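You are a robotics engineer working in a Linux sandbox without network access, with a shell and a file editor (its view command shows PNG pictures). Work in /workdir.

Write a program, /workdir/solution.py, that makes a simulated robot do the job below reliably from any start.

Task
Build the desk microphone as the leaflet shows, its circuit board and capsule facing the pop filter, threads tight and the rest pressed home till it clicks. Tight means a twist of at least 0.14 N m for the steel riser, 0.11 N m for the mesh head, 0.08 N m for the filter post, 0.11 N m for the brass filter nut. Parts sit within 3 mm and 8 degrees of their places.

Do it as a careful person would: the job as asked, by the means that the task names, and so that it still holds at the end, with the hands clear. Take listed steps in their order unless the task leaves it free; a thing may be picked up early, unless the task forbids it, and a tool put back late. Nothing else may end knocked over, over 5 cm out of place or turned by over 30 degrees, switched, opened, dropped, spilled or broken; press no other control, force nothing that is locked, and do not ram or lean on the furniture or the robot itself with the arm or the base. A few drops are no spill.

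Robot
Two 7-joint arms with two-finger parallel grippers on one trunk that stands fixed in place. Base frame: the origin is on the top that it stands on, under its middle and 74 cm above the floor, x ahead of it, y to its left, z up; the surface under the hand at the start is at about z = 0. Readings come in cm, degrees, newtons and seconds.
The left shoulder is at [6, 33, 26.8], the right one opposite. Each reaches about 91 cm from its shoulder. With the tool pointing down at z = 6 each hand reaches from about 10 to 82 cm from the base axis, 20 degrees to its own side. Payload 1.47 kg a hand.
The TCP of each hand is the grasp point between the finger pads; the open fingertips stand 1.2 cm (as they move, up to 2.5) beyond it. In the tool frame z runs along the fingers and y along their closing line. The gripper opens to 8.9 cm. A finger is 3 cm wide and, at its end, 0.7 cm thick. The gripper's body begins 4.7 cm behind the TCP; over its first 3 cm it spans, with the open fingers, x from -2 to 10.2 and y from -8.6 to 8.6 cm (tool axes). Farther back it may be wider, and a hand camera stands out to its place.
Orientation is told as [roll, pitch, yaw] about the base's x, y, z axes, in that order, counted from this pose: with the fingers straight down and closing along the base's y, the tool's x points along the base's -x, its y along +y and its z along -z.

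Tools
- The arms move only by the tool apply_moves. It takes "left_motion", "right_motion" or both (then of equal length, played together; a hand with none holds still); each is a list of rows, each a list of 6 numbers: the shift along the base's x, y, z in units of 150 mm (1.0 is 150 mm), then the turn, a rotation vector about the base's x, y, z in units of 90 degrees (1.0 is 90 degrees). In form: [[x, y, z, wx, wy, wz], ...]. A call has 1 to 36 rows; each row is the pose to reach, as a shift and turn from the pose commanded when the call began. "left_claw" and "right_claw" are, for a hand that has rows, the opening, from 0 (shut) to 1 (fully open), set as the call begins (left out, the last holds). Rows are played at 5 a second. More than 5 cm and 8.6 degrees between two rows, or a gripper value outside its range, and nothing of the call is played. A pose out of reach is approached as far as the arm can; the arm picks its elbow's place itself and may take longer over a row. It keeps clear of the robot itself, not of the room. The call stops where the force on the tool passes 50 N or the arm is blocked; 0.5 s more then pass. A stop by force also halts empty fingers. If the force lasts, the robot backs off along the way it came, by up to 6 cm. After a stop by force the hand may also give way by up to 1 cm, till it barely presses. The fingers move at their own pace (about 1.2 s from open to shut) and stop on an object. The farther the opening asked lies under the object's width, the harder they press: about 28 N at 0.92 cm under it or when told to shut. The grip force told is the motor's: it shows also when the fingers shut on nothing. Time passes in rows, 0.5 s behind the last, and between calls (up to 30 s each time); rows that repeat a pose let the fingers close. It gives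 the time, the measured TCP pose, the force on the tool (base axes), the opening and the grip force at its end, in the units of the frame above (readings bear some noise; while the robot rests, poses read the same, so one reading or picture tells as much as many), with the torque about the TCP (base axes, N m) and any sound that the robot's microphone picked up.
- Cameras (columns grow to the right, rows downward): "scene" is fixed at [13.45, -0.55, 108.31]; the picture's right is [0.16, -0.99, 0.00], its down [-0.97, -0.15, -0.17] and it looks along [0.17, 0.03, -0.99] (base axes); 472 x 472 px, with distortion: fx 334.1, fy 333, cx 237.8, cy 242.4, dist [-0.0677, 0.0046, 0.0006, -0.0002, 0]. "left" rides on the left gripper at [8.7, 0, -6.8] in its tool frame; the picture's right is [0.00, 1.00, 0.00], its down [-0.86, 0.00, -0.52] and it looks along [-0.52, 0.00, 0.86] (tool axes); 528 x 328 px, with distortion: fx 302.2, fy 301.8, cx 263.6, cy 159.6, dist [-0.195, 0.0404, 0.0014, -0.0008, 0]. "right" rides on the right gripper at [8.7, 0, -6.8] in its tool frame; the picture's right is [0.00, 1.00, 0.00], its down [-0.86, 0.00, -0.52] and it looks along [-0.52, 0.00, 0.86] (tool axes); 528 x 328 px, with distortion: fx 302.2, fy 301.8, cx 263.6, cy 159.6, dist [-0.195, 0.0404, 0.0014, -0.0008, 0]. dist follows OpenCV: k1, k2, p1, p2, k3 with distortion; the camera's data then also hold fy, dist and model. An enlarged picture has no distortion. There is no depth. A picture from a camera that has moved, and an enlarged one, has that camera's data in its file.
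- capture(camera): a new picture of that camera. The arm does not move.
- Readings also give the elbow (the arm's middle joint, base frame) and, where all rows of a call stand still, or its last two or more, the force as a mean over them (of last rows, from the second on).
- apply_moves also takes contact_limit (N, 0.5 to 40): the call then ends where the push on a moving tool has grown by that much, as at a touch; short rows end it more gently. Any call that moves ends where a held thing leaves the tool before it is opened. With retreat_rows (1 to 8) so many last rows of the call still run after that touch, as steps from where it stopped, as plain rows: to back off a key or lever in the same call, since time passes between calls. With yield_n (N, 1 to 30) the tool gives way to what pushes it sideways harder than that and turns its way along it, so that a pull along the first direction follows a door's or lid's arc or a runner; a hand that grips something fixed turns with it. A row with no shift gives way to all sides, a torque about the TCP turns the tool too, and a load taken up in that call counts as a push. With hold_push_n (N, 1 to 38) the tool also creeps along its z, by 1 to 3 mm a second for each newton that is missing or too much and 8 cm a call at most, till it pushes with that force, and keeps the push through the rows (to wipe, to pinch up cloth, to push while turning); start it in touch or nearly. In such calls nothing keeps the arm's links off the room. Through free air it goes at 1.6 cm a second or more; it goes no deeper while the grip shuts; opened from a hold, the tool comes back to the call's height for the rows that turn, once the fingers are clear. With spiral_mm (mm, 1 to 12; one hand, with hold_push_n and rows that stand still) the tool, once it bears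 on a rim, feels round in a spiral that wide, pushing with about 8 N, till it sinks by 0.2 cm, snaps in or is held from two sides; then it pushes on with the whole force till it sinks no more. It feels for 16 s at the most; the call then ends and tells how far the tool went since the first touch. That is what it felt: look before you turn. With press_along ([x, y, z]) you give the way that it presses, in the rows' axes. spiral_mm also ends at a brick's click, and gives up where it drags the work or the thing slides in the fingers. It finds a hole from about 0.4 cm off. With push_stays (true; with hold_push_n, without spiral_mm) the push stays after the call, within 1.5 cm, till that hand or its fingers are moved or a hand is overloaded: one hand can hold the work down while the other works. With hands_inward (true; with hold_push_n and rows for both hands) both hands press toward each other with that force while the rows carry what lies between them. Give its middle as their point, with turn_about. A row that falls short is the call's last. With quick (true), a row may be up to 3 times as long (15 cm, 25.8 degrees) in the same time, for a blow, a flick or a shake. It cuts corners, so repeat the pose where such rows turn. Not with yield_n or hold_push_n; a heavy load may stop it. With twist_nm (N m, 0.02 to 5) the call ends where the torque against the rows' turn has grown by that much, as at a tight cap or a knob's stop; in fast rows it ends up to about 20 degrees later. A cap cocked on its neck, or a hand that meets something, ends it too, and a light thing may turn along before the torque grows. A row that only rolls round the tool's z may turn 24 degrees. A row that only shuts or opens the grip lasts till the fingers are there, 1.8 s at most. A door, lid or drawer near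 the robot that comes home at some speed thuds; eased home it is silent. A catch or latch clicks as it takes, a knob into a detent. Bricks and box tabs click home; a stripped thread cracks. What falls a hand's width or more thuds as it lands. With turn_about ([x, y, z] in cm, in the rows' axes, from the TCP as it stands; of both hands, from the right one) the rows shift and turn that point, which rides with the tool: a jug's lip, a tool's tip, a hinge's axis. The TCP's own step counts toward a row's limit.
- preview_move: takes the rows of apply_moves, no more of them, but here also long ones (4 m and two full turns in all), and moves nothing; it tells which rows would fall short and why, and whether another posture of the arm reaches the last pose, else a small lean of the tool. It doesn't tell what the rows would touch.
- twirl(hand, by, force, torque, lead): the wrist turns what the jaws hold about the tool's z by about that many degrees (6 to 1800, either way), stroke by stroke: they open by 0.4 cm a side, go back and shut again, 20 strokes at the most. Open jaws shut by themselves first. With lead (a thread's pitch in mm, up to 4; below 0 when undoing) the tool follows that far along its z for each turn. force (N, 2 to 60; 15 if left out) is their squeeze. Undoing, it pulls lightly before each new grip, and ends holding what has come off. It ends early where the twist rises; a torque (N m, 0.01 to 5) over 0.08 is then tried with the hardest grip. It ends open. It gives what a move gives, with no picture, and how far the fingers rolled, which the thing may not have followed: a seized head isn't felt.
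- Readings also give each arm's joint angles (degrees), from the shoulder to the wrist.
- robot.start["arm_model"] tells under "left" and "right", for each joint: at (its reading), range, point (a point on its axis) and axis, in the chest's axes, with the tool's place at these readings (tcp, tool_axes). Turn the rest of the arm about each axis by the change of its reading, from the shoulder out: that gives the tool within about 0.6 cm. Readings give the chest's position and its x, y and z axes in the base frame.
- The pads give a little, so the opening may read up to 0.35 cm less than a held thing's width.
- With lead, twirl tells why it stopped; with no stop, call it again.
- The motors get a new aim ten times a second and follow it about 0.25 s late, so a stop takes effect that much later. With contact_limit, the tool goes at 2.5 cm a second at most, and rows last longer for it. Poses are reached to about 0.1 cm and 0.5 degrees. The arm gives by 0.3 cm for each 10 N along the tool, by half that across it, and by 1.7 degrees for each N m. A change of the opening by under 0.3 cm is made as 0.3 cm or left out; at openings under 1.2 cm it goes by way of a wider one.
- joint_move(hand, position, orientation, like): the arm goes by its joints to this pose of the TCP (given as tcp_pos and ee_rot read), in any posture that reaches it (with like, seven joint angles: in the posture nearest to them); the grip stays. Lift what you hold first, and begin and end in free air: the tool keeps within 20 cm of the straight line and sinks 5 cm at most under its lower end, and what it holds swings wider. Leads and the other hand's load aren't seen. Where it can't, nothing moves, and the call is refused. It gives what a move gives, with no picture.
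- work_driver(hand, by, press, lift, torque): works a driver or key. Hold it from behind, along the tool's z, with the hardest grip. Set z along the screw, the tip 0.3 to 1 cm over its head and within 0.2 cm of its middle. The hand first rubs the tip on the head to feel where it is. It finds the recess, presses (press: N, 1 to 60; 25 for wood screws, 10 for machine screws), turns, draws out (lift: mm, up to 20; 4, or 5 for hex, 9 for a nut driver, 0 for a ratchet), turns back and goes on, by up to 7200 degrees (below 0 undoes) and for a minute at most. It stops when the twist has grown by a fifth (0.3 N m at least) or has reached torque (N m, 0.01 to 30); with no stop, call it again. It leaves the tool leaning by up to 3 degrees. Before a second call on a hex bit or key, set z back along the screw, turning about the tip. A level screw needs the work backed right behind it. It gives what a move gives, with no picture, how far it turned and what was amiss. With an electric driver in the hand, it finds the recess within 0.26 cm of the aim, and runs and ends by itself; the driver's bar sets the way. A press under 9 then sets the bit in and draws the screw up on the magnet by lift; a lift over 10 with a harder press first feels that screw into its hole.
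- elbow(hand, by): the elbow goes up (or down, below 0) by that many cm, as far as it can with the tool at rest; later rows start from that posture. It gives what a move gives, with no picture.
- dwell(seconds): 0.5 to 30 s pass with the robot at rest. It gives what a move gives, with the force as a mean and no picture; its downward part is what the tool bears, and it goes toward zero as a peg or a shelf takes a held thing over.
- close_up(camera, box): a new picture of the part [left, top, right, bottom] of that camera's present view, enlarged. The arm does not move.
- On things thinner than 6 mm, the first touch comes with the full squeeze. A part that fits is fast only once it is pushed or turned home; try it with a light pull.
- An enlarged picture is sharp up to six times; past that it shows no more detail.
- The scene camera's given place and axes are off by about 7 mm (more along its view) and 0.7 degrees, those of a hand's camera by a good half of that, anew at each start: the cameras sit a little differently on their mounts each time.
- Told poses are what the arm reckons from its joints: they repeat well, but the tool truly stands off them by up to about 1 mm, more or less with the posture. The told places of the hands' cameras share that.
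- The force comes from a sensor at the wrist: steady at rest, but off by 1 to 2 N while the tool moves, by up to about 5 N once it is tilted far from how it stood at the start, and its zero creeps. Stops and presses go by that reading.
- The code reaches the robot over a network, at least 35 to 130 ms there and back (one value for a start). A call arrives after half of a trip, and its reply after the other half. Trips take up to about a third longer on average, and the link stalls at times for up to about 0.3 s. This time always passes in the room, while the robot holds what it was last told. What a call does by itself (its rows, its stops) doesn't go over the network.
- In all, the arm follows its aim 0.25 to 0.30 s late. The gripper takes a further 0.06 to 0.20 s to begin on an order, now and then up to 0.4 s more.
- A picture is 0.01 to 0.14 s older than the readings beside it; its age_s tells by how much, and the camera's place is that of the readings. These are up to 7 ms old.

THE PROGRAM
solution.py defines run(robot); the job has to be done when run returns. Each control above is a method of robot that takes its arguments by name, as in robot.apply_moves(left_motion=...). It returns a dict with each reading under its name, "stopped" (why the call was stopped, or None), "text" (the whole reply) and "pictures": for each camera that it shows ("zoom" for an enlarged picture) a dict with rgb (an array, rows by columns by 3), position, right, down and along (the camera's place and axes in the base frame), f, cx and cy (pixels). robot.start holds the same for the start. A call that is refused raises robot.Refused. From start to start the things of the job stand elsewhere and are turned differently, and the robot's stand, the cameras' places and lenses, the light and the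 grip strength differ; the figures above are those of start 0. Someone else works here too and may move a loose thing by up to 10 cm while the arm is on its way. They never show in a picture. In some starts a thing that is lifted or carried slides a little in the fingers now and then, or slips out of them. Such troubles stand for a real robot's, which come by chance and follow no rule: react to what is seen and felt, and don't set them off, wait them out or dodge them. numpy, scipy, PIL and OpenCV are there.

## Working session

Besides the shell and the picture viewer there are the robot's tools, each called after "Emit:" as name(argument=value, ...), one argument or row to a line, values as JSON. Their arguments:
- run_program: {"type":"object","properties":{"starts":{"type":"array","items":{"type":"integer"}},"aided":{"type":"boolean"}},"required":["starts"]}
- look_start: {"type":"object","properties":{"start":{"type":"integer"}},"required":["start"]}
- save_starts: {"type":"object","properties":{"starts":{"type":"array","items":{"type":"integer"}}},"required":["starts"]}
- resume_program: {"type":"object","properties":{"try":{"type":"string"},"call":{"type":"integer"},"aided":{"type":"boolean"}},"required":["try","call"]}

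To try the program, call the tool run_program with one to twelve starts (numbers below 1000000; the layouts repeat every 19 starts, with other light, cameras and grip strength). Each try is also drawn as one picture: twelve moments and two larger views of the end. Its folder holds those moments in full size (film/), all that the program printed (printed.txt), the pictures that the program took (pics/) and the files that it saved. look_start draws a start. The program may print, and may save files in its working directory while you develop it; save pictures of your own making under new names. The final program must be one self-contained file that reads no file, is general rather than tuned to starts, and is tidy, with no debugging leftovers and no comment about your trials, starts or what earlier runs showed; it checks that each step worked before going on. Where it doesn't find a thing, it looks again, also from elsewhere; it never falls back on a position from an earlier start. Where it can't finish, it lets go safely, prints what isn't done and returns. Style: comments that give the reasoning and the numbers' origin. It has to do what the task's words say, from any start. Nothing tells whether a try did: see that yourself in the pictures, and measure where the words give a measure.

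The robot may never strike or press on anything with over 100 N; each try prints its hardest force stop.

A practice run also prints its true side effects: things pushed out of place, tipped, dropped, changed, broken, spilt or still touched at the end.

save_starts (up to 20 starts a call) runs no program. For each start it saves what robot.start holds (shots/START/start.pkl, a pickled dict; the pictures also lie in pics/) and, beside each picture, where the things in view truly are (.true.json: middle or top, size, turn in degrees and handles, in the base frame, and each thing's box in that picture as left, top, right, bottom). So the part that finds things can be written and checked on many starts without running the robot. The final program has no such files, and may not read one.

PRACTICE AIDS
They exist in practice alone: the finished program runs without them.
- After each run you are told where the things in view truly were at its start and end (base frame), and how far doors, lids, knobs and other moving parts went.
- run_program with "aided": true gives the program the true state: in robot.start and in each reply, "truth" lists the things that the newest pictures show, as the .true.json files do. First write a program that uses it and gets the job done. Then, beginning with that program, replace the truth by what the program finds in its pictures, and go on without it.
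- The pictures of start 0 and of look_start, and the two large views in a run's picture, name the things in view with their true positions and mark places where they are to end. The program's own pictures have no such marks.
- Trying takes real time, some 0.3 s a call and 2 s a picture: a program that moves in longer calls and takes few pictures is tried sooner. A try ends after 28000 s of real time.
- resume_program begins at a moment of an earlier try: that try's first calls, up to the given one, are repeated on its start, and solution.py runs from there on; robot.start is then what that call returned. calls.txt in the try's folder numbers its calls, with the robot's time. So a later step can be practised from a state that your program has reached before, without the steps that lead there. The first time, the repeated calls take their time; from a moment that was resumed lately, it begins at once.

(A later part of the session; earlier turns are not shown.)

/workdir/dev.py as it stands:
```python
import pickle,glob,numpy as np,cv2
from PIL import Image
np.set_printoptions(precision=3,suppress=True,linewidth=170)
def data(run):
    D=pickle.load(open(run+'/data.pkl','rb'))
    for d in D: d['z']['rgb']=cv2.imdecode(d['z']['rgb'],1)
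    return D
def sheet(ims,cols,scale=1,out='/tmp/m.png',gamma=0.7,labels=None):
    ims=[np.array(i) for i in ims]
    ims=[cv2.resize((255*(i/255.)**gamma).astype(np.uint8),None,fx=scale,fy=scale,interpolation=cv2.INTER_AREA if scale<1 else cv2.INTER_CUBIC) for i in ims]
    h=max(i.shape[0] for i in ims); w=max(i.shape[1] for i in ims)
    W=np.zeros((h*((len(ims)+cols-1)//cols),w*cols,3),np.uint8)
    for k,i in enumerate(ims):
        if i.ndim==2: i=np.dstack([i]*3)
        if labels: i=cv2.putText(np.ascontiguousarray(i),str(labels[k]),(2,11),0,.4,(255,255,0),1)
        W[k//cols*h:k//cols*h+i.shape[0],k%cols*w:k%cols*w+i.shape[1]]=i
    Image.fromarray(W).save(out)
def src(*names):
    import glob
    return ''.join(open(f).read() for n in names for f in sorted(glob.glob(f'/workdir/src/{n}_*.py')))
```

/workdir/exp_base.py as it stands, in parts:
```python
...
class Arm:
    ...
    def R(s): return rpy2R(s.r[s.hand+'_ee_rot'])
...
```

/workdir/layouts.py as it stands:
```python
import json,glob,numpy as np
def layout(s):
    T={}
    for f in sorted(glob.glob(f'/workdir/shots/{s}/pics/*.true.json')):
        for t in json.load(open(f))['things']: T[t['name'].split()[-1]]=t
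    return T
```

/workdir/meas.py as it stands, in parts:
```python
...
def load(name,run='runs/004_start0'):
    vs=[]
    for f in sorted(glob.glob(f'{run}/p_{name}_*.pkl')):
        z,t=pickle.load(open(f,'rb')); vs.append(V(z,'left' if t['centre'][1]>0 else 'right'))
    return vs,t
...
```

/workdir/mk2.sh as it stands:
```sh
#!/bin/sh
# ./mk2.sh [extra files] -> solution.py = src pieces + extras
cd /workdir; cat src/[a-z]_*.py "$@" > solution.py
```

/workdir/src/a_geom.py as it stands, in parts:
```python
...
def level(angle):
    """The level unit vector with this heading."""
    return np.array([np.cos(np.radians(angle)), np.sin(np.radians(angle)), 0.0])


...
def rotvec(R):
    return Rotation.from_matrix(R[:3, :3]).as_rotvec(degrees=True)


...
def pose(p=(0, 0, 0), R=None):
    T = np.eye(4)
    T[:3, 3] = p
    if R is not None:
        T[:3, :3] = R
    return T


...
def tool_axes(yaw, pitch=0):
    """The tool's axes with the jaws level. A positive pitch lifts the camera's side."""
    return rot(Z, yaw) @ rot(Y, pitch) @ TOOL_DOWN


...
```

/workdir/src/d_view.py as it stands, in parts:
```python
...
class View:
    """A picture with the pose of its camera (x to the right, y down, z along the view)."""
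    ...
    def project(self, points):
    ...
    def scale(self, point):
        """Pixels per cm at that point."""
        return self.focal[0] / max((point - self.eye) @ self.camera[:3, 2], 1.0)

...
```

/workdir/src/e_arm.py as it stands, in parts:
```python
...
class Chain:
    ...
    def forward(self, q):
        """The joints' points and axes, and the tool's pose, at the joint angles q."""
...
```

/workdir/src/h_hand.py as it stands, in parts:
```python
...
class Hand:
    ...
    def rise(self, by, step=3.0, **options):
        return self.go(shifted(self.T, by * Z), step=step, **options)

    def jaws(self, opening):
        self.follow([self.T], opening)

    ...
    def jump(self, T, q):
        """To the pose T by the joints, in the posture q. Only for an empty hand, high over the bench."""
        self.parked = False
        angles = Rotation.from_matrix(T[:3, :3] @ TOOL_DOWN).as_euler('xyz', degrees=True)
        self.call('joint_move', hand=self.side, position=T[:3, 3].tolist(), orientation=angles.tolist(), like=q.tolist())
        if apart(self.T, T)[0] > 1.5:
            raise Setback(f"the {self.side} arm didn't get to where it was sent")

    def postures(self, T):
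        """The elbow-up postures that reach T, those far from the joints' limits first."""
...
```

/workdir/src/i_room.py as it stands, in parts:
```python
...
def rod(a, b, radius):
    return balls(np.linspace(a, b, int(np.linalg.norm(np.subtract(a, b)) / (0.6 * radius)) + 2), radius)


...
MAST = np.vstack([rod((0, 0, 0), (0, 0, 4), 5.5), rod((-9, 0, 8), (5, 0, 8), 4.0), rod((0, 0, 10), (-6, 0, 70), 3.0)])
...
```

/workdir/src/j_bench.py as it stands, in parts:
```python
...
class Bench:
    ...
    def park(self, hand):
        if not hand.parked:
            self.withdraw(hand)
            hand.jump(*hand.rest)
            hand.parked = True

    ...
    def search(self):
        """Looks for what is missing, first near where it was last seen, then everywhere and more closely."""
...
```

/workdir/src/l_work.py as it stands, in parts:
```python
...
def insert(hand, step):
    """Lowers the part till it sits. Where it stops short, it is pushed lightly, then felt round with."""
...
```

```bash
cd /workdir && cat src/l_work.py plansim.py /tmp/a.py x1.py; cat runs/028_start9/log.txt | head -60
```

```text
# ======================================================================================
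# Taking, carrying and putting down.
# ======================================================================================
class Moved(Setback):
    """A thing isn't where the plan took it to be."""


def take(bench, part, plan, grips):
    """Goes down to the part, looking at it from high and from close by, and shuts the jaws on it."""
    hand = plan.hand
    bench.ready(hand)
    hand.jump(plan.descent[0], plan.q)
    before = [(each, each.centre()) for each in bench.standing()]
    bench.look(hand)
    if any(each.T is None or np.linalg.norm(each.centre() - centre) > 1 for each, centre in before):
        raise Moved('something has been moved')
    hand.follow(plan.descent[1:] + plan.descent[-1:], plan.opening)
    bench.inspect(hand, part)
    grip = min(grips(part), key=lambda grip: sum(apart(grip.T, plan.grip.T) / np.array([1, 10])), default=None)
    if grip is None or max(apart(grip.T, plan.grip.T) / np.array([1.5, 15])) > 1 or abs(grip.width - plan.grip.width) > 0.4:
        raise Moved(f'the {part.name} lies otherwise than it seemed')
    over = shifted(grip.T, Z * (hand.height - grip.T[2, 3]))
    if not is_clear(way(over, grip.T), hand_shape(hand.opening), bench.things(hand, [part]), -0.15):
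        raise Moved(f'the {part.name} is too close to something')
    hand.go(over)
    if hand.go(grip.T, step=0.5, contact_limit=5) and hand.height > grip.T[2, 3] + 0.3:
        raise Setback(f'the hand met something on its way to the {part.name}')
    G = inv(hand.T) @ part.T
    G[1, 3] = (inv(grip.T) @ part.T)[1, 3]      # the jaws centre it
    hand.jaws(0)
    if abs(hand.opening - grip.width) > 0.35:
        hand.jaws(plan.opening)
        raise Setback(f'the jaws missed the {part.name}')
    hand.load = Load(part, G, hand.opening)
    return grip


def carry(bench, hand, goals):
    found = carry_way(bench, hand, hand.q, hand.T, hand.load, goals)
    if found is None:
        raise Setback(f'there is no way to carry the {hand.load.part.name}')
    hand.follow(found[0] + found[0][-1:] * 2)
    return found[1]


def let_go(hand, slack):
    """Opens the jaws and lifts them off the part. Returns the pose in which it was left."""
    (part, G, width), hand.load = hand.load, None
    T = hand.T @ G
    hand.jaws(width + slack)
    hand.rise(apply(T, part.corners)[:, 2].max() + 1 - headroom(hand.T, hand_shape(hand.opening)), step=1.0)
    return T


def put_down(bench, hand, grip):
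    part = hand.load.part
    goal = carry(bench, hand, bench_goals(bench, hand, hand.load, grip))[-1]
    zero = hand.force
    for _ in range(3):      # the sensor's noise may end the way down early
        if not hand.go(shifted(goal, -0.8 * Z), step=0.12, contact_limit=2.5) or (hand.force - zero)[2] > 1.5:
            break
    hand.ease(zero)
    part.T, part.merit = let_go(hand, 1.6), 0.0
    part.T = part.resting(grip.R if False else part.T[:3, :3], part.centre() * [1, 1, 0])


# ======================================================================================
# Building a part in.
# ======================================================================================
def measure_foot(bench, hand, held):
    """Measures the foot anew by its outline: it may have been moved, or have turned with a thread."""
    view, foot = hand.view(), bench.foot
    view.blocked |= view.cover(held.solids, hand.T @ hand.load.G, 6)
    sight = edges_of(foot.solids, view)
    T = settle(sight, foot.T, (X, Y), 1.5, Z, 6)
    T, support = fit_edges([sight], T, freedom([0.5 * X, 0.5 * Y], [3 * Z]))
    if support < 0.2:
        foot.lose()
        raise Moved("the foot isn't where it was")
    foot.T = T


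def measure_held(hand):
    """Measures how the part sits in the fingers. They fix it along y, but it can slide and swivel between them."""
    part, G, width = hand.load
    view = hand.view(apply(hand.T @ G, part.corners), 1.0)
    view.blocked[:] = False
    sight = edges_of(part.solids, view, placed(finger_solids(hand.opening)[::4], hand.T))
    x, y, z = hand.T[:3, :3].T
    T = settle(sight, hand.T @ G, (x, 0.3 * y), 0.6, y, 4)
    T, support = fit_edges([sight], T, freedom([0.3 * x, 0.1 * y, 0.05 * z], [2 * y]))
    hand.load = Load(part, inv(hand.T) @ T, width)
    return support


def measure_target(bench, hand, step):
    """Measures the top of what the part goes onto, and returns the foot's pose that goes with it."""
    foot, part = bench.foot, hand.load.part
    near = [np.linalg.norm(solid.place[:2, 3] - step.xy) < 1 and apply(solid.place, solid.corners())[:, 2].max() > step.rim - 5.6
            for solid in foot.solids]
    target = [solid for solid, chosen in zip(foot.solids[1:], near[1:]) if chosen]
    others = placed([solid for solid in foot.solids if solid not in target], foot.T)
    corners = np.vstack([apply(foot.T @ solid.place, solid.corners()) for solid in target])
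    view = hand.view(corners[corners[:, 2] > step.rim - 5.6], 1.0)
    view.blocked |= view.cover(part.solids, hand.T @ hand.load.G, 4)
    sight = edges_of(target, view, others)
    T = settle(sight, foot.T, (X, Y), 0.6)
    return fit_edges([sight], T, freedom([0.3 * X, 0.3 * Y, 0.03 * Z], [2 * Z] * (part.name == 'board')))


def aim(bench, hand, step, goal):
    """Brings the held part right over its seat, and returns the seat's pose."""
    part = hand.load.part
    spin = inv(bench.foot.T @ pose([*step.xy, step.home])) @ goal[1] @ hand.load.G
    measure_foot(bench, hand, part)
    measure_held(hand)
    T, support = measure_target(bench, hand, step)
    seat = T @ pose([*step.xy, step.home]) @ spin
    hand.follow(way(hand.T, shifted(seat, Z * (step.rim + 0.8 - step.home)) @ inv(hand.load.G), 1.0))
    return seat


def insert(hand, step):
    """Lowers the part till it sits. Where it stops short, it is pushed lightly, then felt round with."""
    def short():
        return (hand.T @ hand.load.G)[2, 3] - step.sits

    hand.follow([hand.T])
    zero = hand.force
    for _ in range(6):
        hand.rise(-short() - 0.4, step=0.15, contact_limit=3)
        before = short()
        hand.push(5)
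        if short() < 0.15:
            hand.ease(zero, (1, 1, 0))
            return zero
        if short() > before - 0.2:
            hand.push(8, spiral_mm=3)
        hand.ease(zero)
    raise Setback(f"the {hand.load.part.name} doesn't go in")


def press(hand, seat, step):
    """Presses a part home with the fingertips, since it would slide through the jaws before it snaps."""
    over = pose([*seat[:2, 3], step.home + step.finish.top + tip_reach(step.finish.opening) + 0.9], tool_axes(yaw_of(hand.T)))
    hand.follow(way(hand.T, over) + [over] * 6, step.finish.opening)
    zero = hand.force
    hand.rise(-1.3, step=0.12, contact_limit=3)
    for force in (8, 14, 20, 25, 30, 35):
        if 'snap' in hand.sounds:
            break
        hand.ease(zero, (1, 1, 0))      # the arm's give turns a part of the push sideways
        hand.push(force)
    hand.rise(2.5, step=0.5)
    return 'snap' in hand.sounds


def roll(hand, axis, by, step, opening=None, **options):
    """Turns the tool clockwise about the vertical through axis. Returns by how much it has."""
    start, count = hand.T, max(1, int(np.ceil(abs(by) / step)))
    poses = [turned(start, rot(Z, -by * k / count), axis) for k in range(opening is None, count + 1)]
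    stopped = hand.follow(poses, opening, **options)
    return wrap(yaw_of(start) - yaw_of(hand.T) - by / 2) + by / 2, stopped


def screw(hand, seat, step, stroke, zero):
    """Screws the held part down, stroke by stroke, and tightens it. Returns the twist that it took."""
    axis, width, first = seat[:3, 3].copy(), hand.load.width, yaw_of(hand.T)
    hand.load, total = None, 0.0

    def regrip():
        sunk = (step.sits - step.home) * min(1.0, total / step.finish.turn)
        start = pose([*axis[:2], step.sits - sunk + step.tips + tip_reach(width)], tool_axes(first))
        hand.follow([hand.T] * 2 + way(hand.T, start, swing=8) + [start], width + 1.0)
        slack = hand.force, hand.torque[2]
        hand.jaws(0)
        axis[:2] += ((hand.force - slack[0]) * GIVE)[:2]     # the jaws have found the true axis
        return slack[1]

    while total < 1.6 * step.finish.turn:
        by, stopped = roll(hand, axis, stroke, 8, hold_push_n=3, twist_nm=0.05)
        total += by
        slack = regrip()
        if stopped:
            break
    twist = 0
    for _ in range(20):
        roll(hand, axis, 3, 1.5)
        twist = hand.torque[2] - slack
        if twist > max(1.4 * step.finish.tight, 0.15):
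            break
    hand.jaws(width + 1.0)
    hand.rise(hand.T[2, 3] * 0 + 7, step=1.0)
    return twist


def build_in(bench, hand, part):
    step = STEPS[part.name]
    goal = carry(bench, hand, seat_goals(bench, hand, hand.load, None))
    seat = aim(bench, hand, step, goal)
    hand.sounds = ''
    zero = insert(hand, step)
    if isinstance(step.finish, Thread):
        screw(hand, seat, step, SPIN * (len(goal) - 2), zero)
    else:
        hand.ease(zero)
        let_go(hand, 1.0)
    if isinstance(step.finish, Snap):
        press(hand, seat, step)
    bench.built_in(part, pose([*step.xy, step.home]))


def advance(bench, part, shunned):
    """Does the next thing that the part needs: it is moved into the open, turned upright, or built in."""
    upright = part.tilt() < 5
    plan = plan_taking(bench, part, next_grips(part), seat_goals if upright else bench_goals, shunned)
    grips = next_grips
    if plan is None:
        grips, upright = shifting_grips, False
        plan = plan_taking(bench, part, grips(part), bench_goals, shunned)
    if plan is None:
        raise Setback(f'there is no way to take the {part.name}')
    grip = take(bench, part, plan, grips)
    if upright:
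        build_in(bench, plan.hand, part)
    else:
        put_down(bench, plan.hand, grip)


def run(robot):
    bench = Bench(robot)
    bench.survey()
    for part in list(bench.loose):
        for _ in range(8):
            try:
                bench.search()
                advance(bench, part, [])
            except Setback as setback:
                print(setback)
                for hand in bench.hands:
                    if hand.load:
                        return
            if part in bench.seats:
                break
        else:
            return
    for hand in bench.hands:
        bench.park(hand)
# offline planner test on true layouts (no vision, no physics)
from dev import *
from layouts import layout
import sys,time,types
exec(src(*'abcdefghijkl'))
def fake(s):
    st=pickle.load(open(f'shots/{s}/start.pkl','rb')); r=types.SimpleNamespace(start=st); b=Bench(r); L=layout(s)
    if s==1: L['nut']=dict(centre=[19,-13,.7],yaw=0,tilt=0)
    for P in [b.foot]+b.loose:
        t=L.get(P.name)
        if t is None: t=dict(centre=[45,-40,1],yaw=0,tilt=90*(P.name=='riser'))
        c=np.array([*t['centre'][:2],0.])
        if P.name=='foot': R=rot(Z,t['yaw']); P.T=pose(c-R@[1.9,1,0],R)
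        else: P.T=P.resting(rot(Z,t['yaw']*(P.name in ROLLS or t['tilt']>0))@min(P.rests,key=lambda R:abs(angle_between(R[:,2],Z)-t['tilt'])),c)
    C=b.clutter; cells=C.cells; f=cells[...,0]>76
    for n in ('leaflet','station'):
        if n in L:
            t=L[n]; l=(cells-[*t['centre'][:2],0])@rot(Z,t['yaw']); m=(abs(l[...,0])<t['size'][0]/2)&(abs(l[...,1])<t['size'][1]/2)&(l[...,2]<t['size'][2])
            if n=='leaflet': m&=l[...,2]<(l[...,1]+t['size'][1]/2)*26.5/13+1
            f|=m
    C.filled=f; C.balls=balls(cells[f&~binary_erosion(f,border_value=1)],0.8*CELL)
    return b
if __name__=='__main__':
  for s in map(int,sys.argv[1:]):
    b=fake(s); out=[]; t00=time.time()
    for part in list(b.loose):
        for it in range(4):
            t0=time.time(); up=part.tilt()<5; kind='B' if up else 'T'
            plan=plan_taking(b,part,next_grips(part),seat_goals if up else bench_goals)
            if plan is None: kind='S'; plan=plan_taking(b,part,shifting_grips(part),bench_goals)
            if plan is None: out.append(f'{part.name}:FAIL({time.time()-t0:.0f}s)'); break
            h=plan.hand; load=Load(part,inv(plan.grip.T)@part.T,plan.grip.width)
            q=traced(h.chain,plan.q,plan.descent+way(plan.descent[-1],plan.grip.T),np.array([[0,0,99,0.]]))
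            if q is None: out.append('NOTRACE'); q=h.postures(plan.grip.T)[0]
            w=carry_way(b,h,q,plan.grip.T,load,(seat_goals if kind=='B' else bench_goals)(b,h,load,plan.grip))
            if w is None: out.append(f'{part.name}:NOCARRY'); break
            dt=time.time()-t0
            out.append(f"{part.name[:3]}:{kind}{h.side[0]}"+(f"[{(len(w[1])-2)*SPIN}]" if len(w[1])>2 else '')+(f'({dt:.0f}s)' if dt>2 else ''))
            if kind=='B': break
            part.T=w[1][-1]@load.G
            if part.tilt()<5 and part.name not in ROLLS: part.T=pose(part.T[:3,3])
        st=STEPS[part.name]; b.built_in(part,pose([*st.xy,st.home]))
    print(s,' '.join(out),f'{time.time()-t00:.0f}s',flush=True)
import os; os.chdir('/workdir'); import sys; sys.path.insert(0,'.')
exec(open('plansim.py').read().split("if __name__")[0])
import collections
C=collections.Counter()
def traced(chain, q, poses, things):
    things = things[things[:, 2] + things[:, 3] > 4]
    for T in poses[::2] + poses[-1:]:
        before, q = q, chain.solve(T, q)
        if q is None: C['noik',sys._getframe(1).f_code.co_name]+=1; return None
        if chain.margin(q) < JOINT_MARGIN: C['margin',int(np.argmin(np.minimum(q-chain.limits[:,0],chain.limits[:,1]-q)))+1,sys._getframe(1).f_code.co_name]+=1; return None
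        if np.abs(q - before).max() > 45: C['jump']+=1; return None
        joints = chain.forward(q)[0]
        forearm = np.vstack([np.linspace(joints[3], joints[4], 6)[2:], joints[6] - 9 * T[:3, 2]])
        if forearm[:, 2].min() < 8: C['low']+=1; return None
        d=(np.linalg.norm(things[:, None, :3] - forearm, axis=2).min(1) - things[:, 3])
        if d.min() < 6: C['forearm',tuple(things[d.argmin()].round().tolist()),sys._getframe(1).f_code.co_name]+=1; return None
    C['ok']+=1
    return q
_ic=is_clear
def is_clear(*a):
    r=_ic(*a); C['clear',r,sys._getframe(1).f_code.co_name]+=1; return r
for s,n in [a.split(':') for a in sys.argv[1:]]:
    b=fake(int(s))
    for P in list(b.loose):
        if P.name==n: break
        st=STEPS[P.name]; b.built_in(P,pose([*st.xy,st.home]))
    print('==',s,n,P.centre(),'foot',b.foot.T[:3,3])
    for gs,goals in ((next_grips(P),seat_goals if P.tilt()<5 else bench_goals),(shifting_grips(P),bench_goals)):
        C.clear()
        for h in b.hands:
            th=b.things(h,[P]); print(h.side,[(round(gap(g.T,hand_shape(g.width+.8),th),1),len(h.postures(g.T))) for g in gs][::max(1,len(gs)//16)])
        p=plan_taking(b,P,gs,goals); print(p is not None,dict(C))


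import pickle
from PIL import Image
def log(*a):
    with open('log.txt','a') as f: print(*a,file=f)
def preview(h,goal,n=36):
    rows=[np.r_[(T[:3,3]-h.T[:3,3])/15,rotvec(T[:3,:3]@h.T[:3,:3].T)/90].tolist() for T in goal]
    r=h.robot.preview_move(**{h.side+'_motion':rows}); return r['text'].replace('\n',' | ')[:330]
def run(robot):
    b=Bench(robot); L,R=b.hands
    for h in b.hands: h.rise(max(0,40-h.height))
    b.park(R)
    log('rest q',R.q)
    pics=[]
    for k,(cam,tgt) in enumerate([((45,-10,40),(6,-33,22)),((22,10,40),(6,-33,22)),((45,5,40),(0,0,15))]):
        d=unit(np.subtract(tgt,cam)); pitch=31.2-angle_between(d,-Z); Rr=tool_axes(heading(d),pitch); T=pose(np.array(cam)-Rr@TOLD_MOUNT[:3,3],Rr)
        qs=L.postures(T)
        if not qs: log('no posture',k); continue
        L.jump(T,qs[0]); pics.append((L.wide(),R.q))
    pickle.dump(pics,open('pics.pkl','wb'))
    for name,c,angs in (('column',np.array([6,-33,0.]),(20,55,90)),('mast',np.zeros(3),(0,60))):
        for a in angs:
            T=pose(c+level(a)*24+Z*38,tool_axes(a+180)); L.jump(T,L.postures(T)[0])
            for z in (3,10,20,32):
                goal=[pose(c+level(a)*(22-0.5*k)+Z*z,T[:3,:3]) for k in range(36)]
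                log(name,a,z,preview(L,goal))
    b.park(L)
    c=np.array([6,-33,0.])
    for a in (-41,0,55):
      for yaw in (180,90):
        T=pose(c+level(a)*32+Z*38,tool_axes(a+yaw)); R.jump(T,R.postures(T)[0])
        for z in (3,12,36):
            goal=[pose(c+level(a)*(28-0.5*k)+Z*z,T[:3,:3]) for k in range(36)]
            log('own',a,yaw,z,preview(R,goal))
rest q [ -63.2  -39.2   -3.   125.6   -1.9   93.5 -125.9]
column 20 3 left hand would fall short: row 10, 11, 12, 13, 14, 15, 16, 17, 18, 19, 20, 21, 22, 23, 24, 25, 26, 27, 28, 29, 30, 31, 32, 33, 34, 35, 36 (row 10: the arm would meet the other arm; short by 0.5 cm and 0.0 degrees; no clear posture reaches the last pose from here)
column 20 10 left hand would fall short: row 11, 12, 13, 14, 15, 16, 17, 18, 19, 20, 21, 22, 23, 24, 25, 26, 27, 28, 29, 30, 31, 32, 33, 34, 35, 36 (row 11: the arm would meet the other arm; short by 0.5 cm and 0.0 degrees; no clear posture reaches the last pose from here)
column 20 20 left hand would fall short: row 8, 9, 10, 11, 12, 13, 14, 15, 16, 17, 18, 19, 20, 21, 22, 23, 24, 25, 26, 27, 28, 29, 30, 31, 32, 33, 34, 35, 36 (row 8: the arm would meet the other arm; short by 0.7 cm and 0.0 degrees; no clear posture reaches the last pose from here)
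column 20 32 left hand would fall short: row 15, 16, 17, 18, 19, 20, 21, 22, 23, 24, 25, 26, 27, 28, 29, 30, 31, 32, 33, 34, 35, 36 (row 15: the arm would meet the other arm; short by 0.3 cm and 0.0 degrees; no clear posture reaches the last pose from here)
column 55 3 left hand would fall short: row 10, 11, 12, 13, 14, 15, 16, 17, 18, 19, 20, 21, 22, 23, 24, 25, 26, 27, 28, 29, 30, 31, 32, 33, 34, 35, 36 (row 10: the arm would meet the other arm; short by 0.4 cm and 0.0 degrees; no clear posture reaches the last pose from here)
column 55 10 left hand would fall short: row 9, 10, 11, 12, 13, 14, 15, 16, 17, 18, 19, 20, 21, 22, 23, 24, 25, 26, 27, 28, 29, 30, 31, 32, 33, 34, 35, 36 (row 9: the arm would meet the other arm; short by 0.5 cm and 0.0 degrees; no clear posture reaches the last pose from here)
column 55 20 left hand would fall short: row 6, 7, 8, 9, 10, 11, 12, 13, 14, 15, 16, 17, 18, 19, 20, 21, 22, 23, 24, 25, 26, 27, 28, 29, 30, 31, 32, 33, 34, 35, 36 (row 6: the arm would meet the other arm; short by 0.8 cm and 0.0 degrees; no clear posture reaches the last pose from here)
column 55 32 left hand would fall short: row 10, 11, 12, 13, 14, 15, 16, 17, 18, 19, 20, 21, 22, 23, 24, 25, 26, 27, 28, 29, 30, 31, 32, 33, 34, 35, 36 (row 10: the arm would meet the other arm; short by 0.4 cm and 0.0 degrees; no clear posture reaches the last pose from here)
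```

```bash
cd /workdir && cat dev.py && cat > /tmp/v.py <<'E'
import os; os.chdir('/workdir'); import sys; sys.path.insert(0,'.')
from dev import *
exec(src(*'abcdefghijkl'))
import types
pics=pickle.load(open('runs/028_start9/pics.pkl','rb'))
st=pickle.load(open('shots/9/start.pkl','rb')); b=Bench(types.SimpleNamespace(start=st))
ims=[]
for p,q in pics:
    axes=np.array([p[k] for k in ('right','down','along')]).T
    v=View(p,pose(p['position'],axes)); im=p['rgb'].copy()
    j=b.hands[1].chain.forward(q)[0]
    for k,pt in enumerate(j):
        u=v.project(pt); cv2.circle(im,tuple(u.astype(int).tolist()),3,(255,0,0),-1)
    for ball in np.vstack([rod((6,-33,0),(6,-33,26.8),6.5),MAST]):
        u=v.project(ball[:3]); cv2.circle(im,tuple(u.astype(int).tolist()),int(ball[3]*v.scale(ball[:3])),(0,255,0),1)
    ims.append(im)
print(j.round(1))
sheet(ims,2,1.6)
E
timeout 100 python3 /tmp/v.py; cat runs/028_start9/log.txt | wc -l
```

```text
import pickle,glob,numpy as np,cv2
from PIL import Image
np.set_printoptions(precision=3,suppress=True,linewidth=170)
def data(run):
    D=pickle.load(open(run+'/data.pkl','rb'))
    for d in D: d['z']['rgb']=cv2.imdecode(d['z']['rgb'],1)
    return D
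def sheet(ims,cols,scale=1,out='/tmp/m.png',gamma=0.7,labels=None):
    ims=[np.array(i) for i in ims]
    ims=[cv2.resize((255*(i/255.)**gamma).astype(np.uint8),None,fx=scale,fy=scale,interpolation=cv2.INTER_AREA if scale<1 else cv2.INTER_CUBIC) for i in ims]
    h=max(i.shape[0] for i in ims); w=max(i.shape[1] for i in ims)
    W=np.zeros((h*((len(ims)+cols-1)//cols),w*cols,3),np.uint8)
    for k,i in enumerate(ims):
        if i.ndim==2: i=np.dstack([i]*3)
        if labels: i=cv2.putText(np.ascontiguousarray(i),str(labels[k]),(2,11),0,.4,(255,255,0),1)
        W[k//cols*h:k//cols*h+i.shape[0],k%cols*w:k%cols*w+i.shape[1]]=i
    Image.fromarray(W).save(out)
def src(*names):
    import glob
    return ''.join(open(f).read() for n in names for f in sorted(glob.glob(f'/workdir/src/{n}_*.py')))
[[  6.  -33.   26.8]
 [  6.  -33.   26.8]
 [ -2.4 -16.5  49.5]
 [ -0.8 -20.2  52.8]
 [ 12.9 -51.   62.7]
 [ 12.9 -51.   62.7]
 [ 16.  -58.   53. ]]
9
```

View /tmp/m.png

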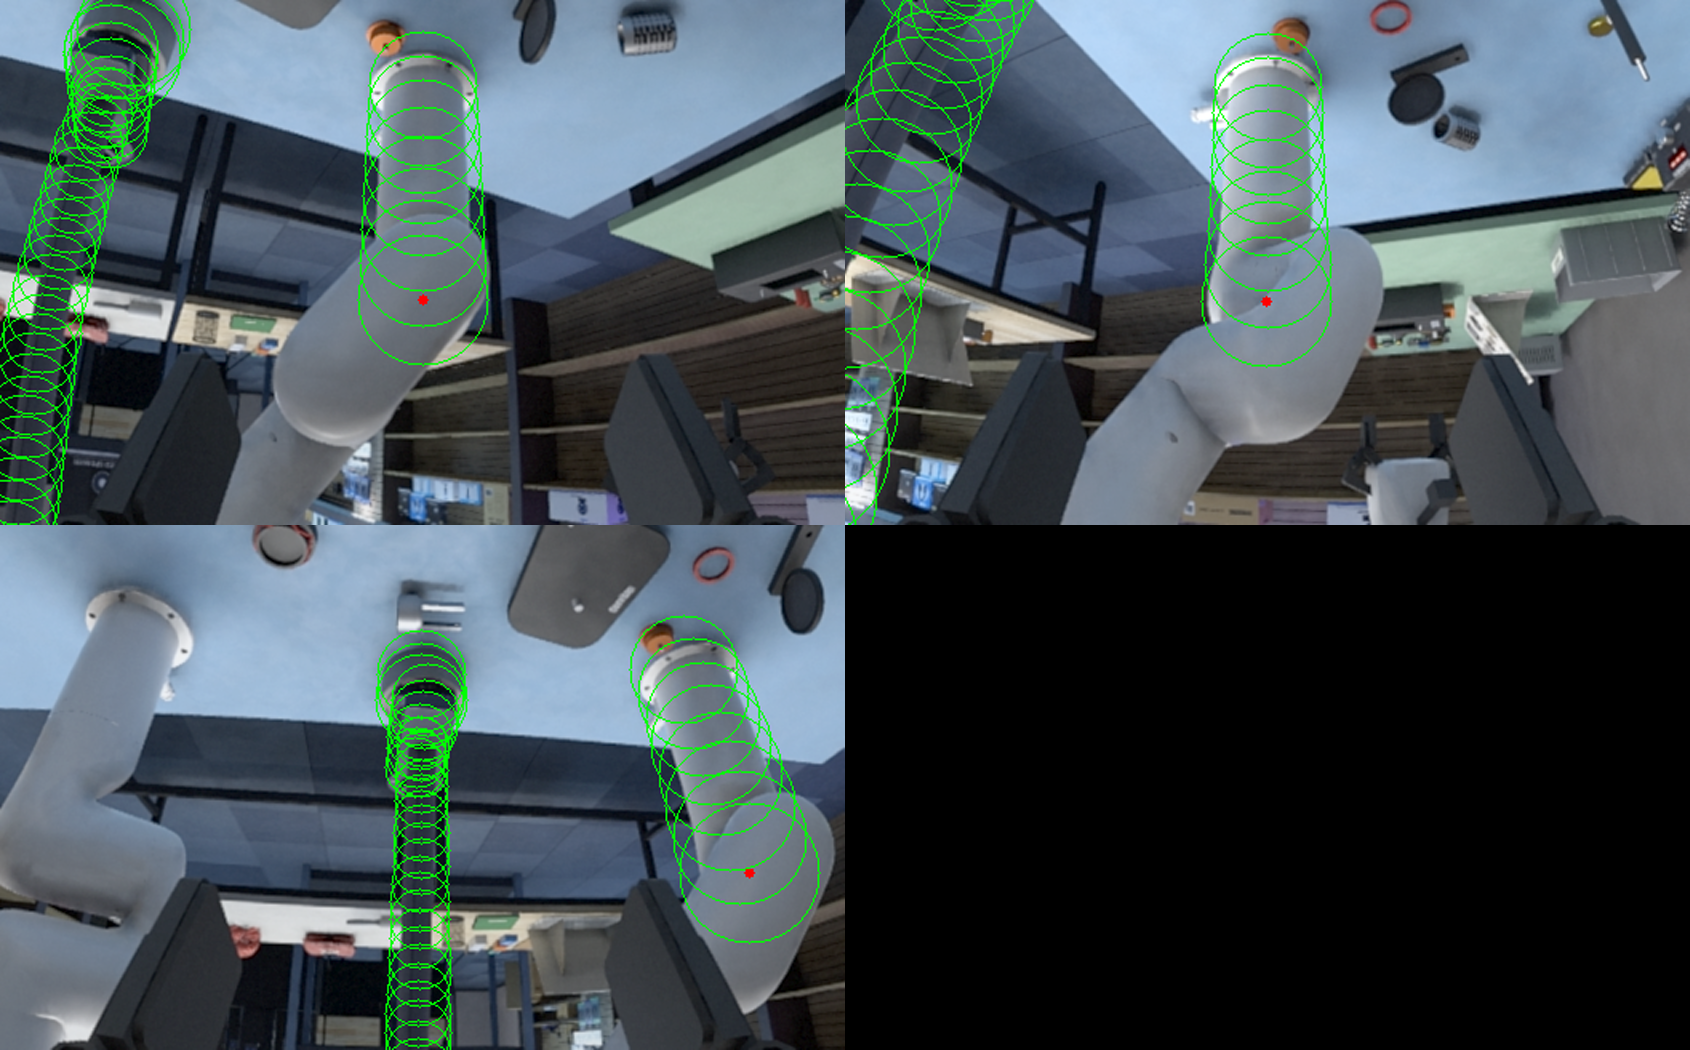

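```bash
cd /workdir && cat > /tmp/l.py <<'E'
import os; os.chdir('/workdir'); import sys; sys.path.insert(0,'.')
from layouts import layout
import numpy as np
for s in range(19):
    L=layout(s); out=[]
    for n,t in L.items():
        if n in('leaflet','station','bin') : continue
        c=np.array(t['centre'][:2]); dc=min(np.hypot(*(c-[6,33*k])) for k in(1,-1)); dm=np.hypot(*c)
        if dc<24 or dm<20: out.append(f"{n}({c[0]:.0f},{c[1]:.0f}) c{dc:.0f} m{dm:.0f}"+(f" y{t['yaw']:.0f}" if t['tilt']>5 or n in('filter','foot') else ''))
    f=L.get('foot'); print(s,'foot',np.round(f['centre'][:2]),round(f['yaw']),'|','; '.join(out))
print(list(L))
E
python3 /tmp/l.py; python3 - <<'E'
import pickle,numpy as np
st=pickle.load(open('/workdir/shots/9/start.pkl','rb'))
print(st['arm_model']['right']['range'])
E
```

```text
0 foot [40.  7.] 8 | ring(11,-13) c21 m17; frame(19,-2) c33 m19 y58
1 foot [43. 23.] 80 | deck(27,26) c22 m38
2 foot [ 19. -13.] 15 | foot(19,-13) c24 m23 y15; capsule(23,-32) c17 m39 y10
3 foot [36.  3.] 11 | ring(9,-6) c28 m10
4 foot [20. -4.] 119 | filter(25,-38) c20 m45 y0; mount(17,24) c14 m29; head(15,-25) c12 m30 y127
5 foot [35. -1.] -88 | deck(29,-36) c23 m47
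6 foot [18.  8.] -161 | foot(18,8) c28 m20 y-161; board(24,22) c21 m33; sleeve(29,31) c23 m42; frame(10,-14) c19 m17 y-14; nut(26,-40) c21 m48
7 foot [29. 16.] -24 | sleeve(24,30) c19 m39; riser(26,46) c24 m53 y-91
8 foot [36. 11.] -107 | ring(25,26) c20 m37
9 foot [ 17. -13.] -12 | foot(17,-13) c23 m22 y-12; ring(22,-27) c17 m34; filter(24,-35) c18 m43 y-74; mount(19,15) c22 m24; frame(12,1) c33 m12 y-86; deck(11,-25) c9 m28
10 foot [28.  2.] -106 | ring(18,-43) c15 m46; riser(16,26) c12 m30 y-159; frame(24,20) c22 m31 y-57; deck(26,-32) c20 m41; head(14,-11) c24 m18 y86
11 foot [17.  9.] 160 | foot(17,9) c26 m19 y160; filter(10,-20) c13 m23 y-160
12 foot [33. -4.] -94 | riser(26,-22) c23 m35 y39
13 foot [41.  7.] -17 | sleeve(24,43) c20 m49; ring(17,-22) c16 m27; filter(29,-27) c23 m40 y30
14 foot [42. -0.] 175 | ring(22,-34) c17 m41; riser(18,-2) c33 m18 y83; mount(26,42) c22 m49; head(27,-24) c23 m36 y-93
15 foot [39.  1.] -156 | filter(23,-30) c17 m37 y-12; mount(15,22) c14 m27; head(15,-24) c13 m28 y37
16 foot [31. -4.] -138 | board(24,19) c23 m30; ring(25,-29) c20 m38; frame(22,34) c16 m40 y-26
17 foot [24.  9.] 3 | board(17,24) c14 m29; sleeve(9,7) c26 m12; head(9,-8) c25 m12 y-77
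18 foot [20. -1.] -5 | ring(20,-33) c14 m38; riser(15,15) c20 m21 y-159; head(10,-20) c14 m22 y-12; post(27,-24) c22 m36
['foot', 'board', 'sleeve', 'ring', 'riser', 'mount', 'frame', 'deck', 'capsule', 'head', 'post', 'nut', 'leaflet']
[[-175.0, 175.0], [-116.0, 118.0], [-175.0, 175.0], [-3.0, 181.0], [-175.0, 175.0], [-95.0, 178.0], [-175.0, 175.0]]
```

```bash
cd /workdir && cat > x1.py <<'E'


import pickle,re
def log(*a):
    with open('log.txt','a') as f: print(*a,file=f)
def preview(h,goal):
    rows=[np.r_[(T[:3,3]-h.T[:3,3])/15,rotvec(T[:3,:3]@h.T[:3,:3].T)/90].tolist() for T in goal]
    r=h.robot.preview_move(**{h.side+'_motion':rows}); m=re.search(r'\(row (\d+): ([^;]*)',r['text'])
    return (int(m[1])-1,m[2]) if m else (None,r['text'][:60])
def run(robot):
    b=Bench(robot); L,R=b.hands
    for h in b.hands:
        h.rise(max(0,40-h.height)); h.jaws(5)
        T=pose(h.chain.shoulder*[1,1,0]+level(125*h.outward)*36+Z*42,tool_axes(180+125*h.outward)); h.rest=T,h.postures(T)[0]
    out=[]
    def probe(h,name,c,angs):
        for a in angs:
          for yaw,pitch in ((180,0),(180,20),(180,40),(180,55),(0,0),(0,-20),(0,-35),(90,0),(135,40),(225,40)):
            Rr=tool_axes(a+yaw,pitch); T=pose(c+level(a)*30+Z*38,Rr); qs=h.postures(T)
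            if not qs: log(name,a,yaw,pitch,'no posture'); continue
            try: h.jump(T,qs[0])
            except Setback as e: log(name,a,yaw,pitch,str(e)[:200]); continue
            for z in (3,):
                goal=[pose(c+level(a)*(27-0.65*k)+Z*z,Rr) for k in range(36)]
                k,why=preview(h,goal); log(name,a,yaw,pitch,z,None if k is None else round(27-.65*k,1),why)
                out.append(dict(name=name,side=h.side,q=h.q,T=h.T,goal=goal,k=k,why=why,other=[x.q for x in b.hands if x is not h][0]))
            pickle.dump(out,open('probe.pkl','wb'))
    b.park(R); log('rest q',R.q)
    probe(L,'column',np.array([6,-33,0.]),(20,55,90))
    probe(L,'mast',np.zeros(3),(-45,0,45))
    b.park(L); log('rest q',L.q)
    probe(R,'own',np.array([6,-33,0.]),(-40,5,50))
    b.park(R)
E
./mk2.sh x1.py
```

```text
(no output)
```

Emit:
run_program(
  starts=[9],
  aided=true,
)

```text
start 9: the program ran to its end; ended at 170 s after 145 calls; force stops 0; side effects: none; picture: runs/029_start9/film.png
truly, at the start (base frame, cm): cast microphone foot middle [17.3, -13.1, 1.4], turned -12.0 degrees; circuit board middle [32.5, 8.3, 2.0], turned -14.0 degrees; blue body sleeve middle [44.7, 40.3, 2.5], turned 61.0 degrees; red trim ring middle [21.7, -26.6, 0.3], turned -137.0 degrees; pop filter middle [24.4, -34.9, 3.9], turned -74.0 degrees; steel riser middle [45.6, -14.3, 1.1], turned 86.0 degrees; shock mount middle [18.6, 14.7, 1.3], turned 78.0 degrees; microphone frame middle [11.5, 0.6, 2.0], turned -86.0 degrees; copper capsule deck middle [11.4, -25.3, 1.4], turned 85.0 degrees; gold capsule middle [44.5, -32.2, 0.7], turned -129.0 degrees; mesh head middle [27.5, -46.9, 2.1], turned -44.0 degrees; filter post middle [41.9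, -24.8, 7.2], turned -74.0 degrees; brass filter nut middle [30.5, -18.2, 0.7], turned -62.0 degrees; leaflet middle [63.2, 10.6, 13.3], turned -90.0 degrees; solder station heat knob middle [58.0, -54.1, 2.8], turned to 0.0 degrees (shut 0.0, open 270.0); solder station middle [65.2, -60.2, 6.8], turned -100.0 degrees
truly, at the end (base frame, cm): cast microphone foot middle [17.3, -13.1, 1.4], turned -12.0 degrees; circuit board middle [32.5, 8.3, 2.0], turned -14.0 degrees; blue body sleeve middle [44.7, 40.3, 2.5], turned 61.0 degrees; red trim ring middle [21.7, -26.6, 0.3], turned -137.0 degrees; pop filter middle [24.4, -34.9, 3.9], turned -74.0 degrees; steel riser middle [45.6, -14.3, 1.1], turned 86.0 degrees; shock mount middle [18.6, 14.7, 1.3], turned 78.0 degrees; microphone frame middle [11.5, 0.6, 2.0], turned -86.0 degrees; copper capsule deck middle [11.4, -25.3, 1.4], turned 85.0 degrees; gold capsule middle [44.5, -32.2, 0.7], turned -129.0 degrees; mesh head middle [27.5, -46.9, 2.1], turned -44.0 degrees; filter post middle [41.9, -24.8, 7.2], turned -74.0 degrees; brass filter nut middle [30.5, -18.2, 0.7], turned -62.0 degrees
truly, parts that move: solder station heat knob turns from 0 (shut) to 270 (open) degrees: 0 at the start, 0 to 0 on the way, 0 at the end
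```

```bash
cd /workdir && cut -c1-110 runs/029_start9/log.txt | sed 's/the arm would meet/MEET/'
```

```text
rest q [-120.1  -20.1   -3.9  105.4   -1.1   94.5    1.2]
column 20 180 0 no posture
column 20 180 20 3 20.5 MEET the other arm
column 20 180 40 a move of the left arm was refused (it found no way there; nothing moved)
column 20 180 55 a move of the left arm was refused (it found no way there; nothing moved)
column 20 0 0 no posture
column 20 0 -20 3 20.5 MEET the other arm
column 20 0 -35 a move of the left arm was refused (it found no way there; nothing moved)
column 20 90 0 no posture
column 20 135 40 3 15.9 MEET the robot's body
column 20 225 40 no posture
column 55 180 0 3 11.4 MEET the robot's body
column 55 180 20 3 18.5 MEET the other arm
column 55 180 40 a move of the left arm was refused (it found no way there; nothing moved)
column 55 180 55 a move of the left arm was refused (it found no way there; nothing moved)
column 55 0 0 3 16.6 MEET the robot's body
column 55 0 -20 3 20.5 MEET the robot's body
column 55 0 -35 3 27.0 MEET the other arm
column 55 90 0 3 14.7 MEET the robot's body
column 55 135 40 3 15.9 MEET the robot's body
column 55 225 40 3 19.9 MEET the other arm
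column 90 180 0 no posture
column 90 180 20 no posture
column 90 180 40 no posture
column 90 180 55 no posture
column 90 0 0 3 27.0 MEET the robot's body
column 90 0 -20 3 27.0 MEET the robot's body
column 90 0 -35 a move of the left arm was refused (it found no way there; nothing moved)
column 90 90 0 3 27.0 MEET the robot's body
column 90 135 40 3 27.0 MEET the robot's body
column 90 225 40 3 14.7 MEET the robot's body
mast -45 180 0 3 27.0 MEET the other arm
mast -45 180 20 3 10.8 MEET the robot's body
mast -45 180 40 3 19.2 MEET the robot's body
mast -45 180 55 3 24.4 MEET the robot's body
mast -45 0 0 3 27.0 MEET the other arm
mast -45 0 -20 3 15.9 MEET the robot's body
mast -45 0 -35 3 18.5 MEET the robot's body
mast -45 90 0 a move of the left arm was refused (it found no way there; nothing moved)
mast -45 135 40 3 10.8 MEET the robot's body
mast -45 225 40 a move of the left arm was refused (it found no way there; nothing moved)
mast 0 180 0 3 6.8 MEET the robot's body
mast 0 180 20 3 10.8 MEET the robot's body
mast 0 180 40 3 18.5 MEET the robot's body
mast 0 180 55 3 24.4 MEET the robot's body
mast 0 0 0 3 12.0 MEET the robot's body
mast 0 0 -20 3 15.9 MEET the robot's body
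mast 0 0 -35 3 18.5 MEET the robot's body
mast 0 90 0 3 10.1 MEET the robot's body
mast 0 135 40 3 10.8 MEET the robot's body
mast 0 225 40 3 10.8 MEET the robot's body
mast 45 180 0 3 6.8 MEET the robot's body
mast 45 180 20 3 10.8 MEET the robot's body
mast 45 180 40 3 19.2 MEET the robot's body
mast 45 180 55 3 24.4 MEET the robot's body
mast 45 0 0 3 12.7 MEET the robot's body
mast 45 0 -20 3 15.9 MEET the robot's body
mast 45 0 -35 3 18.5 MEET the robot's body
mast 45 90 0 3 10.1 MEET the robot's body
mast 45 135 40 3 27.0 joint 2, 4 at its end (1 is at the shoulder)
mast 45 225 40 3 10.8 MEET the robot's body
rest q [-120.4  -19.9   -3.5  105.2   -1.3   94.9    1.3]
own -40 180 0 3 17.2 MEET the robot's body
own -40 180 20 3 21.1 MEET the robot's body
own -40 180 40 3 27.0 joint 2, 4 at its end (1 is at the shoulder)
own -40 180 55 3 27.0 joint 2, 4 at its end (1 is at the shoulder)
own -40 0 0 no posture
own -40 0 -20 no posture
own -40 0 -35 no posture
own -40 90 0 3 17.2 MEET the robot's body
own -40 135 40 3 21.8 joint 4 at its end (1 is at the shoulder)
own -40 225 40 3 23.1 MEET the robot's body
own 5 180 0 3 17.2 MEET the robot's body
own 5 180 20 3 21.1 MEET the robot's body
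own 5 180 40 3 27.0 joint 2, 4 at its end (1 is at the shoulder)
own 5 180 55 3 27.0 joint 2, 4 at its end (1 is at the shoulder)
own 5 0 0 no posture
own 5 0 -20 no posture
own 5 0 -35 no posture
own 5 90 0 3 17.2 MEET the robot's body
own 5 135 40 3 21.8 joint 4 at its end (1 is at the shoulder)
own 5 225 40 3 23.1 MEET the robot's body
own 50 180 0 3 17.2 MEET the robot's body
own 50 180 20 3 20.5 MEET the robot's body
own 50 180 40 3 27.0 joint 2, 4 at its end (1 is at the shoulder)
own 50 180 55 3 27.0 joint 2, 4 at its end (1 is at the shoulder)
own 50 0 0 no posture
own 50 0 -20 no posture
own 50 0 -35 no posture
own 50 90 0 3 17.2 MEET the robot's body
own 50 135 40 3 21.8 joint 4 at its end (1 is at the shoulder)
own 50 225 40 3 23.1 MEET the robot's body
```

```bash
cd /workdir && sed -i 's/for yaw,pitch in ((180,0).*/for yaw,pitch in ((180,-20),(180,-35),(0,20),(0,40),(0,55),(45,40),(-45,40),(135,-30),(225,-30),(90,30)):/; s/level(a)\*30+Z\*38/level(a)*28+Z*36/' x1.py && ./mk2.sh x1.py
```

```text
(no output)
```

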